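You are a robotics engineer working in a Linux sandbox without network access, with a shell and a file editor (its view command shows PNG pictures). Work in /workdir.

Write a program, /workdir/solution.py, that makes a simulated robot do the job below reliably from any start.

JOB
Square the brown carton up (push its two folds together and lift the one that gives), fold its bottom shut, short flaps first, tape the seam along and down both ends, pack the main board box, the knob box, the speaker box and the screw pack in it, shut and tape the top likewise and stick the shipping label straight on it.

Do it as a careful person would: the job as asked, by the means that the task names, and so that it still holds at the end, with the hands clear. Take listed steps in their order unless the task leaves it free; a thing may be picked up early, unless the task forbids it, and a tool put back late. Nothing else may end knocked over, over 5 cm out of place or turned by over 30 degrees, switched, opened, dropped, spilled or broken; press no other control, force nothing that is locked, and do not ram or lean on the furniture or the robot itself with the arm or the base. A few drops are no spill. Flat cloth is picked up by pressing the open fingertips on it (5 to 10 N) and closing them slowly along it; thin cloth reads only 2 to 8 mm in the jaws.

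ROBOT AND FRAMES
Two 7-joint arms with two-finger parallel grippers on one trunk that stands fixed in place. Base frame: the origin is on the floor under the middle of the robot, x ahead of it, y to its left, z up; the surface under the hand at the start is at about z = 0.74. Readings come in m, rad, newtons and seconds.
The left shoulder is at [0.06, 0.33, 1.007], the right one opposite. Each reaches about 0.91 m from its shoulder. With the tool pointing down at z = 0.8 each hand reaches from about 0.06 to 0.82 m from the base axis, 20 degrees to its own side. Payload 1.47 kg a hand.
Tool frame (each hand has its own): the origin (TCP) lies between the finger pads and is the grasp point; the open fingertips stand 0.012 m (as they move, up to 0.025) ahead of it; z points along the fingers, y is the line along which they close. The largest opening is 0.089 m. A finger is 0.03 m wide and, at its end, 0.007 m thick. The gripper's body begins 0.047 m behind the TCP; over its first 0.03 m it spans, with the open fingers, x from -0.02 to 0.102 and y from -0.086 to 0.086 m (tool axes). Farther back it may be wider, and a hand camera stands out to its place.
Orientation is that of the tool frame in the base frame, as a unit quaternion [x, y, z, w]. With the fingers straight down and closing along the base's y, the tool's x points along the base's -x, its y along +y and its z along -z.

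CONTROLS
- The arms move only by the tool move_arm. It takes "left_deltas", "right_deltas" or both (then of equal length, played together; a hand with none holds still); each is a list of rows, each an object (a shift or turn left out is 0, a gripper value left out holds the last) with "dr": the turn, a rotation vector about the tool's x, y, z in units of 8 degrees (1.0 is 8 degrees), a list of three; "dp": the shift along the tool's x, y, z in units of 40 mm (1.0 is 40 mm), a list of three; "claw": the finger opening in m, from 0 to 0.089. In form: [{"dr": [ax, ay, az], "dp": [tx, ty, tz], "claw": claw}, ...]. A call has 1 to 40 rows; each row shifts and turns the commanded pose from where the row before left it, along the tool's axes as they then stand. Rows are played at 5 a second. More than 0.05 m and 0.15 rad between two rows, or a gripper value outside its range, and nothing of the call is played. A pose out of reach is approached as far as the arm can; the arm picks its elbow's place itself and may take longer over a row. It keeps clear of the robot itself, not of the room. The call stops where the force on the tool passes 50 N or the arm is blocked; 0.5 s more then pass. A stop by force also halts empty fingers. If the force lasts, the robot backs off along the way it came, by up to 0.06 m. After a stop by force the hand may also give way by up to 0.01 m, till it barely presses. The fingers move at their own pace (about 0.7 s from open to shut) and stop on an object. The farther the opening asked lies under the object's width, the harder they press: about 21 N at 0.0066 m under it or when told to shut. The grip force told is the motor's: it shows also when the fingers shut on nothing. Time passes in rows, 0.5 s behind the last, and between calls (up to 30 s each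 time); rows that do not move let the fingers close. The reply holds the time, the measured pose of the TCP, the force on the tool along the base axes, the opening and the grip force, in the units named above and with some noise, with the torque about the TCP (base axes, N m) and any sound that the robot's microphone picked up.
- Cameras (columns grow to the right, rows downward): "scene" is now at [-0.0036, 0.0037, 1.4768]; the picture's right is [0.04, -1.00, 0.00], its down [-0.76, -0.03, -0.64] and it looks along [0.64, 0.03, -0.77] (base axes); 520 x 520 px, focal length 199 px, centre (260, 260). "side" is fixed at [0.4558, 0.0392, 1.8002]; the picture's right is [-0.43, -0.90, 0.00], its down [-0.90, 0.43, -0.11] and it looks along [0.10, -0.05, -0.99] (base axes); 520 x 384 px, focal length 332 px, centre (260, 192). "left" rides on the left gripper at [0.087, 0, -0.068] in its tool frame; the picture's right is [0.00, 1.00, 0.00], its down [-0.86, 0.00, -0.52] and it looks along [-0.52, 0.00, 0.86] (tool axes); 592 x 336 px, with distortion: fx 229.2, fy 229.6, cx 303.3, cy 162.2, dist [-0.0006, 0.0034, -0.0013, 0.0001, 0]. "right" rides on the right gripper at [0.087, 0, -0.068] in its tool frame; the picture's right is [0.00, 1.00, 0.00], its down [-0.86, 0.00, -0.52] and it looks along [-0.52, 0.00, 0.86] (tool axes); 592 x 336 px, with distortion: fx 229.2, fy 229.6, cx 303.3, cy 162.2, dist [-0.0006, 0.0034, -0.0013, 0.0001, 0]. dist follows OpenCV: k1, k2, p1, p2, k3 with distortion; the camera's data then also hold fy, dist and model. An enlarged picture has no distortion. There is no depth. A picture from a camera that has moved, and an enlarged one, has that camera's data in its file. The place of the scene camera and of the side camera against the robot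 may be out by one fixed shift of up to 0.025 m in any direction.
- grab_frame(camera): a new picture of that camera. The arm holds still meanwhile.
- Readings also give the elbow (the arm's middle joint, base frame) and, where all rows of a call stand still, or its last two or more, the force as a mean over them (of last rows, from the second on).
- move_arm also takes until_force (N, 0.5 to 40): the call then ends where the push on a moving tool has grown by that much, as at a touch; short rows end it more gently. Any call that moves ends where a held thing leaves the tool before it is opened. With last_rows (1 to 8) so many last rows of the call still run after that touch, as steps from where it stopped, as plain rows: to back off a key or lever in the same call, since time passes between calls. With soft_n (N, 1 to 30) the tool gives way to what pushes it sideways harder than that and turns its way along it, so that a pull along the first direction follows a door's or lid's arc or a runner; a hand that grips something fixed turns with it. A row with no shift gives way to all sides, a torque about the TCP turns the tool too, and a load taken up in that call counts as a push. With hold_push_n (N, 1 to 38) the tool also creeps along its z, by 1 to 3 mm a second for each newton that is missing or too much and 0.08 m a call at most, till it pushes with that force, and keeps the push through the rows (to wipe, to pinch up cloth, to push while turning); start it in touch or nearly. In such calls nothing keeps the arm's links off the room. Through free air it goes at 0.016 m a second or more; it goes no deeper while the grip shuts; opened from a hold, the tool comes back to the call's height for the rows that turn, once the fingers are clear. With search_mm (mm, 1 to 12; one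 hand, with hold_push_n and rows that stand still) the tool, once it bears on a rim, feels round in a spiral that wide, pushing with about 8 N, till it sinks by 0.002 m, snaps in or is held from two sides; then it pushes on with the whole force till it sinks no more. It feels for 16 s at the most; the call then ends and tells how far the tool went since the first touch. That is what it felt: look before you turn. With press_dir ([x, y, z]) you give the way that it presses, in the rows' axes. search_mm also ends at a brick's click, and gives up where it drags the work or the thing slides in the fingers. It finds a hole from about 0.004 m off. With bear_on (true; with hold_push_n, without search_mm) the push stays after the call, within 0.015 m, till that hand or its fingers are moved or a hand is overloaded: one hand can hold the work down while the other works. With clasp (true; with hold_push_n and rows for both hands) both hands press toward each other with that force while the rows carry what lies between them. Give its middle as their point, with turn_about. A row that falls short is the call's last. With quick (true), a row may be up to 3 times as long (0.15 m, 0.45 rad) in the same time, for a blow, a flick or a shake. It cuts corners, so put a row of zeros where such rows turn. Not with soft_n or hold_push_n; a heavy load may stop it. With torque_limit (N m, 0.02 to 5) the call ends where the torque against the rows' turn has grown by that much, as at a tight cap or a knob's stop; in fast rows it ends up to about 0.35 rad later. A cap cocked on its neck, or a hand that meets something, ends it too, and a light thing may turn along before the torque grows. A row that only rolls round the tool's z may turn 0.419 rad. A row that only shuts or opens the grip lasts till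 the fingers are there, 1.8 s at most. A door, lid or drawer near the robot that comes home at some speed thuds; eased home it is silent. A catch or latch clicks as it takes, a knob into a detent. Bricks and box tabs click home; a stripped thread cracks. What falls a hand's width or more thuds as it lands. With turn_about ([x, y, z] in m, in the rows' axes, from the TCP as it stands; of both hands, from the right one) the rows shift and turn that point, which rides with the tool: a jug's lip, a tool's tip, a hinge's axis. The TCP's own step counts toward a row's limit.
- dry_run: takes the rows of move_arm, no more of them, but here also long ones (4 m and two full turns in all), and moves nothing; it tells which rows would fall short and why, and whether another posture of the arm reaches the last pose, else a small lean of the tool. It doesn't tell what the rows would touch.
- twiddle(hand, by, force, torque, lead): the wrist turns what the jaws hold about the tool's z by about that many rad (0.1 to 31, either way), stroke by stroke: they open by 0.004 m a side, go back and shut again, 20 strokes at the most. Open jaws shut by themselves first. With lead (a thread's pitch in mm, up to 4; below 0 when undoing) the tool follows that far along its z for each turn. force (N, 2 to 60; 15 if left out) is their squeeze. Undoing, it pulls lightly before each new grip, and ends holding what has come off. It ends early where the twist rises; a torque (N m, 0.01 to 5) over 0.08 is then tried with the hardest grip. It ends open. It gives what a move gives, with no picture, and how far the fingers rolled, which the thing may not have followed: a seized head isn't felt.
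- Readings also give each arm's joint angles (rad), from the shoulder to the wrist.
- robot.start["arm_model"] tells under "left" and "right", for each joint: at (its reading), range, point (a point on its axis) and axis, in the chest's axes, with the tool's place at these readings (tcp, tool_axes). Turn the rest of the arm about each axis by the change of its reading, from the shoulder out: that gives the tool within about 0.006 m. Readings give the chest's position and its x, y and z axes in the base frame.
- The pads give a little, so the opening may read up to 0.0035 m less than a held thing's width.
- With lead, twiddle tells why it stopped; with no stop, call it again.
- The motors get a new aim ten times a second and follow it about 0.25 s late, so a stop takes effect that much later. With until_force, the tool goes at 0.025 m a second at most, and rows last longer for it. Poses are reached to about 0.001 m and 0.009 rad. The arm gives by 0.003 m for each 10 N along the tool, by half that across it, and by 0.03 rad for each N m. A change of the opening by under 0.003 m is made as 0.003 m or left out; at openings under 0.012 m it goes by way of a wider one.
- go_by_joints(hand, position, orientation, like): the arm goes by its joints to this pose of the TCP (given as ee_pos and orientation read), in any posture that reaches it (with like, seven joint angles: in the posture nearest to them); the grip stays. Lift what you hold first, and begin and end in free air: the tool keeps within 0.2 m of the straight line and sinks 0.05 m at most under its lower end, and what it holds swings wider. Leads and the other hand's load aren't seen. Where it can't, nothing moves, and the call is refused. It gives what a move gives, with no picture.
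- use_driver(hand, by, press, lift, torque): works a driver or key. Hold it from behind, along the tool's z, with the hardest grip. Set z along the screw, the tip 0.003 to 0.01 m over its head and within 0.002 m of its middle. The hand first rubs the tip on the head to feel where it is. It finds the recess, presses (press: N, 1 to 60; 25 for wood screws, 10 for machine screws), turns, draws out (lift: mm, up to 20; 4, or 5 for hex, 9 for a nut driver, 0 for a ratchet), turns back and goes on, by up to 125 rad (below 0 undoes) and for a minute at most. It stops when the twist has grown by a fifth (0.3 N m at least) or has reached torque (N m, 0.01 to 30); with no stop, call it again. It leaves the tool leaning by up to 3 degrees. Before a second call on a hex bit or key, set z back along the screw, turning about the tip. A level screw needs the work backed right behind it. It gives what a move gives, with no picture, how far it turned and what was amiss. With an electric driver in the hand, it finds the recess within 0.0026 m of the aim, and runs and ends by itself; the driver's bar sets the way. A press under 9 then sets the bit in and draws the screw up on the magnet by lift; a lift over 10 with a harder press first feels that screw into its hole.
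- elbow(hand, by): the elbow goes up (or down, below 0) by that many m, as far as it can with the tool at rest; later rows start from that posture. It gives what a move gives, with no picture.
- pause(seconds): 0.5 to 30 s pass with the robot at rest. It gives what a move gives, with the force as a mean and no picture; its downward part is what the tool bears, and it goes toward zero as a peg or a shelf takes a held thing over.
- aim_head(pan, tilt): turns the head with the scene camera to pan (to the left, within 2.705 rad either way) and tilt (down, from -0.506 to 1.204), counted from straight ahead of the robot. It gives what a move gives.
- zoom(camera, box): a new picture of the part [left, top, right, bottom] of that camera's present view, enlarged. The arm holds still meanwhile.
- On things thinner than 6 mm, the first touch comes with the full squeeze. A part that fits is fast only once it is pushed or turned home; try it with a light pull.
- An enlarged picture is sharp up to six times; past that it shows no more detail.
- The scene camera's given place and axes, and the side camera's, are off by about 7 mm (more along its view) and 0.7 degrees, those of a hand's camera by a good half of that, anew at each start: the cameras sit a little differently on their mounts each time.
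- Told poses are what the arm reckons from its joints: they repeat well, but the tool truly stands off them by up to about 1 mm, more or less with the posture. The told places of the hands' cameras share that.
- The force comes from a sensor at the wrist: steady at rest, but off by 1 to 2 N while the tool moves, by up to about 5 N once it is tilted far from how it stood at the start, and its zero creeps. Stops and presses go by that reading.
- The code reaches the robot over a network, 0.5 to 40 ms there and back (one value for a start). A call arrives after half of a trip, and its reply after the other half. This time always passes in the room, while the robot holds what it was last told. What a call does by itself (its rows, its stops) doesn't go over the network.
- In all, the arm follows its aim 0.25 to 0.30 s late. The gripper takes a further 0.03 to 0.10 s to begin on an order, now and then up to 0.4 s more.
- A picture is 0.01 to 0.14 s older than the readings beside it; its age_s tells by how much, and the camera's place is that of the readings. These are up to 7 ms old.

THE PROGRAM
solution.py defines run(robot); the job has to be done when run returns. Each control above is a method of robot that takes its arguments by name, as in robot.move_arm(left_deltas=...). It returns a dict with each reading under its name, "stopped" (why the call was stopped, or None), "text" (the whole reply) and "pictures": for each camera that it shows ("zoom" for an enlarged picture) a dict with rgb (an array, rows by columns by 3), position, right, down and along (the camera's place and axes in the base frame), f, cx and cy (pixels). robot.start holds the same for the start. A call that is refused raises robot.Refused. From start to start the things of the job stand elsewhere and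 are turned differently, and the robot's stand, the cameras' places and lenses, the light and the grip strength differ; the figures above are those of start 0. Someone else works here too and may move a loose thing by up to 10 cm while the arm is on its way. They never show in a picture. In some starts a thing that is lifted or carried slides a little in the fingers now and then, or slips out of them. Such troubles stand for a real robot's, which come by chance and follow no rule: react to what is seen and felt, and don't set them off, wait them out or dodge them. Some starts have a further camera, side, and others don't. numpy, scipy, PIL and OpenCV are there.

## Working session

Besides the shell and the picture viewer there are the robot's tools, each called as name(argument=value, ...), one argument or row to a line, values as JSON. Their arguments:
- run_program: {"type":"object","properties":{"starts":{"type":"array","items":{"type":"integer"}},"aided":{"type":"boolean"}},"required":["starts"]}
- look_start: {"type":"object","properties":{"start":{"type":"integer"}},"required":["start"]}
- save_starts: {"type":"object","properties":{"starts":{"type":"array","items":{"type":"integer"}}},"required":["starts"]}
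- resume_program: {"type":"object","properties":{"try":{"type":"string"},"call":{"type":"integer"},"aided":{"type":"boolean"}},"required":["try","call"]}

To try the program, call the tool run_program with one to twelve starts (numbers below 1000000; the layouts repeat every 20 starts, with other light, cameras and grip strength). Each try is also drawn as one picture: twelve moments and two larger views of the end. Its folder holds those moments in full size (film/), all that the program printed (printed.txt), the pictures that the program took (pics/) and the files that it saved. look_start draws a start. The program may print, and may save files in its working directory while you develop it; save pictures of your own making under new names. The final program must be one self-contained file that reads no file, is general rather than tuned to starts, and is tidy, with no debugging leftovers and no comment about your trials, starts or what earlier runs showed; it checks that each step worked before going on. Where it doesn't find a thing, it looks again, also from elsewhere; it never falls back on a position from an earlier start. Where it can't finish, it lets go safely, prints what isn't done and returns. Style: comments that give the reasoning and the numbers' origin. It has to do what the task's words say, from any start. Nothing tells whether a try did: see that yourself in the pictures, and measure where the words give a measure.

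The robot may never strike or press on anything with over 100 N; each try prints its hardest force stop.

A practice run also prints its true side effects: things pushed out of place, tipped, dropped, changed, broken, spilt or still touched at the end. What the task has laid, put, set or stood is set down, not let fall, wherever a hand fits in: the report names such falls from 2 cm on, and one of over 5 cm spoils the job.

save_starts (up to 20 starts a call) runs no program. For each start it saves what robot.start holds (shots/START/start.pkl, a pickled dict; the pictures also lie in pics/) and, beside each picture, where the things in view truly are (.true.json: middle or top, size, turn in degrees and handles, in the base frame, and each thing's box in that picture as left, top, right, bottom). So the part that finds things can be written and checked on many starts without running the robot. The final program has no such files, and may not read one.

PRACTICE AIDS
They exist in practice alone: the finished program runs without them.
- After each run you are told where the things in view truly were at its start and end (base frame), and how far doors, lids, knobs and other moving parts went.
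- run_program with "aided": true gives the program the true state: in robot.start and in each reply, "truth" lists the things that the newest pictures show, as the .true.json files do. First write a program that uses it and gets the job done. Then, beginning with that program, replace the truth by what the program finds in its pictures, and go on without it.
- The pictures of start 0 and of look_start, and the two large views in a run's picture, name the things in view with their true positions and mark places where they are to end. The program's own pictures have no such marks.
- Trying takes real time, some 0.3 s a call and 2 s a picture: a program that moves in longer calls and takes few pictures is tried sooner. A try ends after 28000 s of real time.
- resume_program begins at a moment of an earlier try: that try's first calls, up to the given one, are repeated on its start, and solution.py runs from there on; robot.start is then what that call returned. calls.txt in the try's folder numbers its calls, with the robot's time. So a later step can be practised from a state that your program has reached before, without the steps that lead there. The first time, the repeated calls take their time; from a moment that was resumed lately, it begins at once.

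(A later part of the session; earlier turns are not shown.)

```bash
cd /workdir; ls; ls src; wc -l src/p?.py; cat /tmp/m1.txt | tail -40
```

```text
dev
layouts.txt
pics
runs
shots
solution.py
src
start0
c1.py
c2.py
devlog.py
drops.py
dv.sh
dx.sh
ed.py
jl.py
k5.py
k6.py
layouts.pkl
mk.sh
mock.py
p1.py
p1_v4.py
p2.py
p2_v2.py
p3.py
p3_v4.py
p4.py
p5.py
p5_v1.py
p5_v2.py
p5_v3.py
p5_v4.py
p6.py
rp.sh
sh.py
sm.sh
t1.py
t2.py
v1.py
v10.py
v2.py
v3.py
v4.py
v5.py
v6.py
v7.py
v8.py
v9.py
vload.py
x1.py
x2.py
x3.py
  156 src/p1.py
  293 src/p2.py
  295 src/p3.py
  170 src/p4.py
  906 src/p5.py
   18 src/p6.py
 1838 total
   The carton is packed, taped and labelled.
   hand-hand 0.016 fold_last_flap:589
   strain right -2.730 tape:612/run_gun:651
   hand-hand 0.018 tape:612/run_gun:681/bear:664
   sim 1127 s, 523 calls, 16 jumps, cpu 111
== layout 15
   aside main board box [0.3  0.11 1.  ] -> [ 0.42  0.28 90.  ]
   The carton is packed, taped and labelled.
   hand-hand 0.016 fold_last_flap:589
   strain right -2.868 tape:612/run_gun:651
   load right leaflet -0.018 tape:612/run_gun:673
   hand-hand 0.018 tape:612/run_gun:681/bear:664
   sim 1076 s, 494 calls, 28 jumps, cpu 98
== layout 16
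   aside main board box [ 0.43  0.05 45.  ] -> [ 0.56  0.24 90.  ]
   The carton is packed, taped and labelled.
   hand-hand 0.016 fold_last_flap:589
   strain right -2.722 tape:612/run_gun:651
   hand-hand 0.018 tape:612/run_gun:681/bear:664
   sim 1069 s, 494 calls, 18 jumps, cpu 108
== layout 17
   aside main board box [  0.49  -0.04 169.  ] -> [0.5  0.26 0.  ]
   The carton is packed, taped and labelled.
   hand-hand 0.016 fold_last_flap:589
   strain right -2.720 tape:612/run_gun:651
   hand-hand 0.018 tape:612/run_gun:681/bear:664
   sim 1062 s, 494 calls, 18 jumps, cpu 103
== layout 18
   aside main board box [  0.52  -0.02 243.  ] -> [0.5  0.26 0.  ]
   The carton is packed, taped and labelled.
   hand-hand 0.016 fold_last_flap:589
   strain right -2.721 tape:612/run_gun:651
   hand-hand 0.018 tape:612/run_gun:681/bear:664
   sim 1063 s, 494 calls, 15 jumps, cpu 104
== layout 19
   The carton is packed, taped and labelled.
   hand-hand 0.016 fold_last_flap:589
   strain right -2.724 tape:612/run_gun:651
   hand-hand 0.018 tape:612/run_gun:681/bear:664
   sim 1062 s, 494 calls, 19 jumps, cpu 84
```

```bash
cd /workdir/src; cat p1.py p2.py
```

```text
"""Squares a flat carton up, shuts and tapes its bottom, packs it, shuts and tapes its top and labels it.

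Lengths are in m, angles in degrees (joints in rad), forces in N. Places are in the base frame.
"""
import math
import re
from contextlib import suppress
from typing import NamedTuple

import cv2
import numpy as np
from scipy.optimize import least_squares
from scipy.spatial.transform import Rotation

X, Y, Z = np.eye(3)
TABLE = 0.74
HANDS = ('left', 'right')
SIDE = {'left': 1, 'right': -1}


class Stuck(Exception):
    """A step did not work."""


def expect(condition, trouble):
    if not condition:
        raise Stuck(trouble)


# ---------------------------------------------------------------- geometry

def vec(*values):
    return np.array(values, float)


def unit(v):
    return v / np.linalg.norm(v)


def cs(angle):
    return math.cos(math.radians(angle)), math.sin(math.radians(angle))


def rot(axis, angle):
    return Rotation.from_rotvec(unit(axis) * math.radians(angle)).as_matrix()


def heading(yaw):
    return vec(*cs(yaw), 0)


def wrapped(angle, period=360):
    return (angle + period / 2) % period - period / 2


def frame(z, x):
    """Tool axes with the fingers along z and the camera's side as near to x as can be."""
    z = unit(z)
    x = unit(x - z * (z @ x))
    return np.column_stack([x, np.cross(z, x), z])


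def leaning(side, angle, x):
    """Tool axes that point down, with the wrist leant over toward side."""
    c, s = cs(angle)
    return frame(-Z * c - side * s, x)


def block(xs, ys, zs):
    return np.array([(x, y, z) for x in xs for y in ys for z in zs], float)


class Pose(NamedTuple):
    p: np.ndarray
    R: np.ndarray

    def shifted(self, by):
        return Pose(self.p + by, self.R)

    def raised(self, dz):
        return self.shifted(Z * dz)

    def carries(self, points):
        return self.p + np.asarray(points) @ self.R.T

    def backed(self, by):
        return self.shifted(-by * self.R[:, 2])

    def then(self, local):
        return Pose(self.carries(local.p), self.R @ local.R)

    def inverse(self):
        return Pose(-self.p @ self.R, self.R.T)


def placing(local, point, R):
    """The pose with axes R that brings the tool's point local to point."""
    return Pose(point - R @ vec(*local), R)


def rows_between(a, b, step, turn):
    angle = np.linalg.norm(Rotation.from_matrix(a.R.T @ b.R).as_rotvec())
    return max(1, math.ceil(np.linalg.norm(b.p - a.p) / step), math.ceil(angle / turn))


def line(a, b, n):
    turn = Rotation.from_matrix(a.R.T @ b.R).as_rotvec()
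    return [Pose(a.p + (b.p - a.p) * t, a.R @ Rotation.from_rotvec(turn * t).as_matrix())
            for t in np.arange(1, n + 1) / n]


def subdivided(poses):
    return poses[:1] + [p for a, b in zip(poses, poses[1:]) for p in line(a, b, rows_between(a, b, 0.04, 0.15))]


class Spot(NamedTuple):
    """Where a thing stands on the table and how it is turned."""
    x: float
    y: float
    yaw: float

    @property
    def pose(self):
        return Pose(vec(self.x, self.y, TABLE), rot(Z, self.yaw))

    def gap(self, other):
        return math.hypot(self.x - other.x, self.y - other.y)

    def matches(self, other, distance, angle, period=360):
        return self.gap(other) < distance and abs(wrapped(self.yaw - other.yaw, period)) < angle


class Solid(NamedTuple):
    """A box on the table that the arms keep clear of. It may slope toward its x."""
    spot: Spot
    size: tuple
    slope: float = 0

    def distance(self, points):
        p, R = self.spot.pose
        x, y, z = np.moveaxis((points - p) @ R, -1, 0)
        over = np.stack([abs(x - self.slope * z) - self.size[0] / 2, abs(y) - self.size[1] / 2, z - self.size[2]], -1)
        return np.linalg.norm(np.maximum(over, 0), axis=-1) + np.minimum(over.max(-1), 0)


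def clearance(points, solids):
    """How far each point is from the nearest of the solids and the table."""
    return np.min([points[..., 2] - TABLE] + [s.distance(points) for s in solids], 0)


def gap(outline, poses, solids):
    """How near an outline comes to the solids on its way through the poses."""
    points = np.vstack([pose.carries(outline) for pose in subdivided(list(poses))])
    return min([s.distance(points).min() for s in solids], default=1)


# ---------------------------------------------------------------- arms

def fingertip(opening):
    """How far the fingertips stand ahead of the TCP; they swing forward as they close."""
    return float(np.interp(opening, (0, 0.03, 0.06, 0.089), (0.0243, 0.025, 0.021, 0.012)))


TIP = fingertip(0)


def hand_outline(opening):
    """Points on the outside of a hand, in its tool frame: fingers, knuckles, body, plug and camera."""
    tip, finger, knuckle = fingertip(opening), opening / 2 + 0.007, 0.05 + 0.4 * opening
    return np.vstack([block((-0.015, 0, 0.015), (-finger, finger), (tip, tip - 0.015)),
                      block((-0.015, 0.015), (-finger - 0.006, finger + 0.006), (tip - 0.03,)),
                      block((-0.018, 0.018), (-knuckle, knuckle), (tip - 0.045, tip - 0.07)),
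                      block((-0.036, 0, 0.036), (-0.05, 0, 0.05), (-0.045, -0.1, -0.15)),
                      block((-0.058,), (-0.02, 0.02), (-0.075, -0.115)),
                      block((0.07, 0.098), (-0.013, 0.013), (-0.0615,)),
                      block((0.111,), (-0.013, 0.013), (-0.083,))])


# The room that the points along an arm should have, from the upper arm to the wrist.
BERTH = vec(*[0.1] * 8, 0.085, 0.05)


class Arm:
    """The kinematics of one arm. Every method works on a batch of postures."""

    def __init__(self, model, chest):
        self.at = np.array(model['at'])
        self.low, self.high = np.array(model['range']).T
        self.points = chest.carries(model['point'])
        self.axes = np.array([chest.R @ unit(vec(*a)) for a in model['axis']])
        self.tcp = chest.carries(model['tcp'])
        self.tool = chest.R @ Rotation.from_matrix(np.array(model['tool_axes']).T).as_matrix()
        self.crossers = [np.cross(np.eye(3), a) for a in self.axes]
        self.side = np.sign(self.points[0, 1])

    def forward(self, q):
        R, t = np.tile(np.eye(3), (len(q), 1, 1)), np.zeros((len(q), 3))
        points, axes = np.empty((len(q), 7, 3)), np.empty((len(q), 7, 3))
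        for i, turn in enumerate((q - self.at).T[..., None, None]):
            points[:, i], axes[:, i] = R @ self.points[i] + t, R @ self.axes[i]
            K = self.crossers[i]
            R = R @ (np.eye(3) + np.sin(turn) * K + (1 - np.cos(turn)) * (K @ K))
            t = points[:, i] - R @ self.points[i]
        return R @ self.tcp + t, R @ self.tool, points, axes

    def step(self, q, pose, damping=1e-5):
        """One least-motion step toward pose; a radian counts as 0.3 m."""
        p, R, points, axes = self.forward(q)
        error = np.hstack([pose.p - p, 0.3 * Rotation.from_matrix(pose.R @ R.transpose(0, 2, 1)).as_rotvec()])
        Jt = np.concatenate([np.cross(axes, p[:, None] - points), 0.3 * axes], 2)
        JJt = Jt.transpose(0, 2, 1) @ Jt
        dq = (Jt @ np.linalg.solve(JJt + damping * np.eye(6), error[..., None]))[..., 0]
        q = q + dq * np.minimum(1, 0.4 / (abs(dq).max(1, keepdims=True) + 1e-9))
        return q, np.linalg.norm(error, axis=1), JJt

    def pull(self, point, radius):
        """The level shift that brings a point within radius of the shoulder."""
        way = (point - self.points[1]) * (1, 1, 0)
        return -unit(way) * max(np.linalg.norm(way) - radius, 0)

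    def postures(self, pose, count=200):
        """Postures with the elbow up that reach pose, from seeds spread over the joints' middle ranges."""
        spread = np.random.default_rng(0).uniform(-1, 1, (count, 7))
        q = vec(0, 0, 0, 1.7, 0, 1.0, 0) + spread * vec(1.3, 1.0, 1.3, 0.7, 1.8, 1.5, 2.8)
        for _ in range(30):
            q, error, _ = self.step(q, pose, 1e-4)
            q = np.clip(q, self.low, self.high)
        return q[error < 0.002]

    def links(self, q):
        """Points along the links' axes, from the upper arm to the gripper's body."""
        p, R, points, _ = self.forward(q)
        knots = np.stack([points[:, i] for i in (0, 2, 3, 4, 6)] + [p - 0.1 * R[:, :, 2]], 1)
        shares = ((0, .35), (0, .7), (1, 0), (2, 0), (2, .2), (2, .4), (2, .6), (2, .8), (3, 0), (3, .5), (4, 0), (4, 1))
        return np.stack([knots[:, i] * (1 - t) + knots[:, i + 1] * t for i, t in shares], 1)

    def strain(self, q, path, solids, other):
        """Tracks path as the controller does and scores the worst moment: under 1 is easy, over 4 will fail."""
        worst = np.zeros(len(q))
        for pose in path:
            for _ in range(3):
                q, error, JJt = self.step(q, pose)
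            links = self.links(q)
            agility = np.sqrt(np.maximum(np.linalg.eigvalsh(JJt)[:, 0], 0))
            shortfalls = (
                (10, 0.35 - np.minimum(q - self.low, self.high - q).min(1)),                  # joint limits
                (40, 0.06 - agility),                                                         # singular postures
                (300, error - 0.002),                                                         # reach
                (30, 0.2 - np.linalg.norm(links[..., :2], axis=2).min(1)),                    # the trunk
                (30, 0.98 - links[:, 2:5, 2].min(1)),                                         # a hanging elbow
                (60, (BERTH - clearance(links[:, :-2], solids)).max(1)),                      # the room
                (30, 0.2 - np.linalg.norm(links[:, :, None] - other, axis=3).min((1, 2))),    # the other arm
                (1.5, 1.3 - links[:, 3, 2]), (2, 0.33 - links[:, 3, 1] * self.side))          # elbow high and outside
            worst = np.maximum(worst, sum(weight * np.maximum(lack, 0) for weight, lack in shortfalls))
        return worst


# Here the hands hide nothing on the table from the head, and every joint is near its middle.
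PARK = {'left': Pose(vec(0.36, 0.48, 1.1), frame(-Z, X)), 'right': Pose(vec(0.36, -0.48, 1.1), frame(-Z, X))}


class Hold(NamedTuple):
    """What a hand holds. The grasp is the tool's pose in the thing's frame."""
    name: str
    grasp: Pose
    width: float
    corners: np.ndarray


class Bot:
    """Moves the hands by poses in the base frame."""

    def __init__(self, robot):
        self.robot, self.last = robot, robot.start
        chest = Pose(vec(*self.last['chest position']), np.array(self.last['chest axes'], float).T)
        self.arms = {h: Arm(self.last['arm_model'][h], chest) for h in HANDS}
        self.solids = {}    # for each thing, the boxes that it fills
        self.held = {}      # by hand
        self.lost = {}      # for a thing that has slipped out, its pose at that moment
        self.heard = ''
        # Rows are relative to the commanded pose, which a pressing hand is not at, so it is kept here.
        self.aim = {h: self.pose(h) for h in HANDS}

    def pose(self, hand):
        return Pose(vec(*self.last[hand + '_ee_pos']), Rotation.from_quat(self.last[hand + '_orientation']).as_matrix())

    def force(self, hand):
        return vec(*self.last.get(hand + '_mean force', self.last[hand + '_contact_force']))

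    def opening(self, hand):
        return self.last[hand + '_gripper_width']

    def joints(self, hand):
        return np.array([self.last[hand + '_joint angles']], float)

    def sync(self, *hands):
        for hand in hands:
            self.aim[hand] = self.pose(hand)

    def call(self, control, **arguments):
        reply = getattr(self.robot, control)(**arguments)
        self.heard += ' '.join(re.findall(r'heard:.*', reply['text']))
        if 'left_ee_pos' in reply:
            self.last = reply
        for hand, hold in list(self.held.items()):
            if self.opening(hand) < hold.width - 0.006:
                self.lost[self.held.pop(hand).name] = self.pose(hand).then(hold.grasp.inverse())
                raise Stuck('the %s slipped out of the fingers' % hold.name)
        return reply

    def play(self, paths, claw=None, **options):
        """Plays up to 40 poses a hand in one call. Returns why it ended early, or None."""
        deltas = {}
        for hand, path in paths.items():
            opening = claw.get(hand) if isinstance(claw, dict) else claw
            deltas[hand + '_deltas'] = [
                {'dp': (a.R.T @ (b.p - a.p) / 0.04).tolist(),
                 'dr': (Rotation.from_matrix(a.R.T @ b.R).as_rotvec() / math.radians(8)).tolist(),
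                 **({} if opening is None else {'claw': float(opening)})}
                for a, b in zip([self.aim[hand]] + path, path)]
            self.aim[hand] = path[-1]
        reply = self.call('move_arm', **deltas, **options)
        why = reply['stopped'] or next((t for t in reply['text'].split('\n') if 'out of reach' in t), None)
        if why or 'hold_push_n' in options:
            self.sync(*paths)
        return why

    def rows(self, goals, step, turn):
        """Fills in the way from the present aims through the goals, in step for both hands."""
        paths = {h: [self.aim[h]] for h in goals}
        for poses in zip(*goals.values()):
            n = max(rows_between(paths[h][-1], pose, step, turn) for h, pose in zip(goals, poses))
            for hand, pose in zip(goals, poses):
                paths[hand] += line(paths[hand][-1], pose, n)
        return {h: path[1:] for h, path in paths.items()}

    def move(self, step=0.045, turn=0.14, rest=0, claw=None, **goals):
        """Moves left, right or both through a pose or a list of poses; rest adds still rows."""
        paths = self.rows({h: [g] if isinstance(g, Pose) else g for h, g in goals.items()}, step, turn)
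        paths = {h: path + path[-1:] * rest for h, path in paths.items()}
        stops = 0
        while any(paths.values()):
            why = self.play({h: path[:40] for h, path in paths.items()}, claw)
            if not why:
                paths = {h: path[40:] for h, path in paths.items()}
                continue
            # Fingers that come off a thing they only pressed on end the call as a lost load does; the move goes on.
            stops += 1
            if 'left the tool' not in why or stops > 3:
                raise Stuck('a move ended early: ' + why)
            row = re.search(r'row (\d+)', self.last['text'])
            paths = self.rows({h: path[int(row.group(1)) - 1 if row else 0:] for h, path in paths.items()}, 0.045, 0.14)

    def grip(self, hand, opening):
        self.play({hand: [self.aim[hand]] * 3}, opening)
        return self.opening(hand)

    def touch(self, hand, goal, force):
        """Moves slowly toward goal; tells whether something stopped the hand."""
        path = self.rows({hand: [goal]}, 0.004, 0.05)[hand]
        return any(self.play({hand: path[i:i + 40]}, until_force=force) for i in range(0, len(path), 40))

    def press(self, hand, force):
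        """Presses straight down and keeps pressing while the other hand works."""
        self.play({hand: [self.aim[hand]] * 8}, hold_push_n=force, bear_on=True,
                  press_dir=(self.aim[hand].R.T @ -Z).tolist())

    def leave(self, **shifts):
        """Backs off from what the hands touch; once they are free, they are where they are aimed."""
        self.move(**{h: self.aim[h].shifted(by) for h, by in shifts.items()}, step=0.03)
        self.sync(*shifts)

    def obstacles(self, *but):
        return [solid for name, solids in self.solids.items() if name not in but for solid in solids]

    def outline(self, hand):
        hold, own = self.held.get(hand), hand_outline(self.opening(hand))
        return np.vstack([own, hold.grasp.inverse().carries(hold.corners)]) if hold else own

    def is_clear(self, hand, poses):
        """Whether the hand passes everything by 2 cm, or at least by as much as at the way's ends."""
        other = HANDS[hand == 'left']
        points = np.array([pose.carries(self.outline(hand)) for pose in poses])
        theirs = self.pose(other).carries(self.outline(other))
        links = self.arms[other].links(self.joints(other))[0]
        gaps = np.min([clearance(points, self.obstacles()).min(1),
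                       np.linalg.norm(points[:, :, None] - theirs, axis=3).min((1, 2)) - 0.02,
                       np.linalg.norm(points[:, :, None] - links, axis=3).min((1, 2)) - 0.06], 0)
        return gaps.min() > min(0.02, gaps[0] - 0.003, gaps[-1] - 0.003)

    def plan(self, hand, path):
        """The postures at the start of path, best first, with their strains."""
        arm, other = self.arms[hand], HANDS[hand == 'left']
        starts = arm.postures(path[0])
        if not len(starts):
            return starts, np.array([np.inf])
        strains = arm.strain(starts, subdivided(path), self.obstacles(), self.arms[other].links(self.joints(other))[0])
        order = np.argsort(strains + 0.08 * abs(starts - self.joints(hand)).max(1))
        return starts[order], strains[order]

    def transit(self, hand, path):
        """Goes straight to the start of path if that leaves the arm fit for the rest, else by the joints."""
        arm, now, other = self.arms[hand], self.joints(hand), HANDS[hand == 'left']
        theirs = self.arms[other].links(self.joints(other))[0]
        starts, strains = self.plan(hand, path)
        expect(len(starts), 'the %s hand does not reach that far' % hand)
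        straight = subdivided([self.pose(hand), path[0]])
        strain = arm.strain(now, straight[1:] + subdivided(path), self.obstacles(), theirs)[0]
        if strain < np.clip(strains[0] + 0.3, 2.2 * (hand in self.held), 4) and self.is_clear(hand, straight):
            self.move(**{hand: path[0]}, rest=1)
            self.sync(hand)    # a small error in the turn that the rows start from adds up over a long way
            return True
        distinct = {tuple(q // 0.15): q for q in starts[strains < strains[0] + 0.6]}
        for q in list(distinct.values())[:25]:
            swing = now + (q - now) * np.linspace(0, 1, 25)[:, None]
            links = arm.links(swing)
            if (self.is_clear(hand, list(map(Pose, *arm.forward(swing)[:2])))
                    and (clearance(links[:, :-2], self.obstacles()) > 0.75 * BERTH).all()
                    and np.linalg.norm(links[:, :, None] - theirs, axis=3).min() > 0.14):
                try:
                    reply = self.call('go_by_joints', hand=hand, position=path[0].p.tolist(), like=q.tolist(),
                                      orientation=Rotation.from_matrix(path[0].R).as_quat().tolist())
                except self.robot.Refused:
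                    continue
                self.sync(hand)
                if reply['stopped'] and 'left the tool' not in reply['stopped']:
                    raise Stuck('the %s arm was stopped: %s' % (hand, reply['stopped']))
                return True
        return False

    def reach(self, hand, *path):
        """Brings a free hand to the first pose, in a posture from which it can follow the others."""
        self.sync(hand)
        path = list(path)
        if self.transit(hand, path):
            return
        for via in (self.pose(hand).raised(0.1), PARK[hand]):
            if self.transit(hand, [via]) and self.transit(hand, path):
                return
        if not self.transit(hand, [path[0].raised(0.1)] + path):
            raise Stuck('the %s hand finds no clear way' % hand)
        self.move(**{hand: path[0]})

    def park(self, *hands):
        for hand in hands:
            if rows_between(self.pose(hand), PARK[hand], 0.01, 0.05) > 1:
                self.reach(hand, PARK[hand])
```

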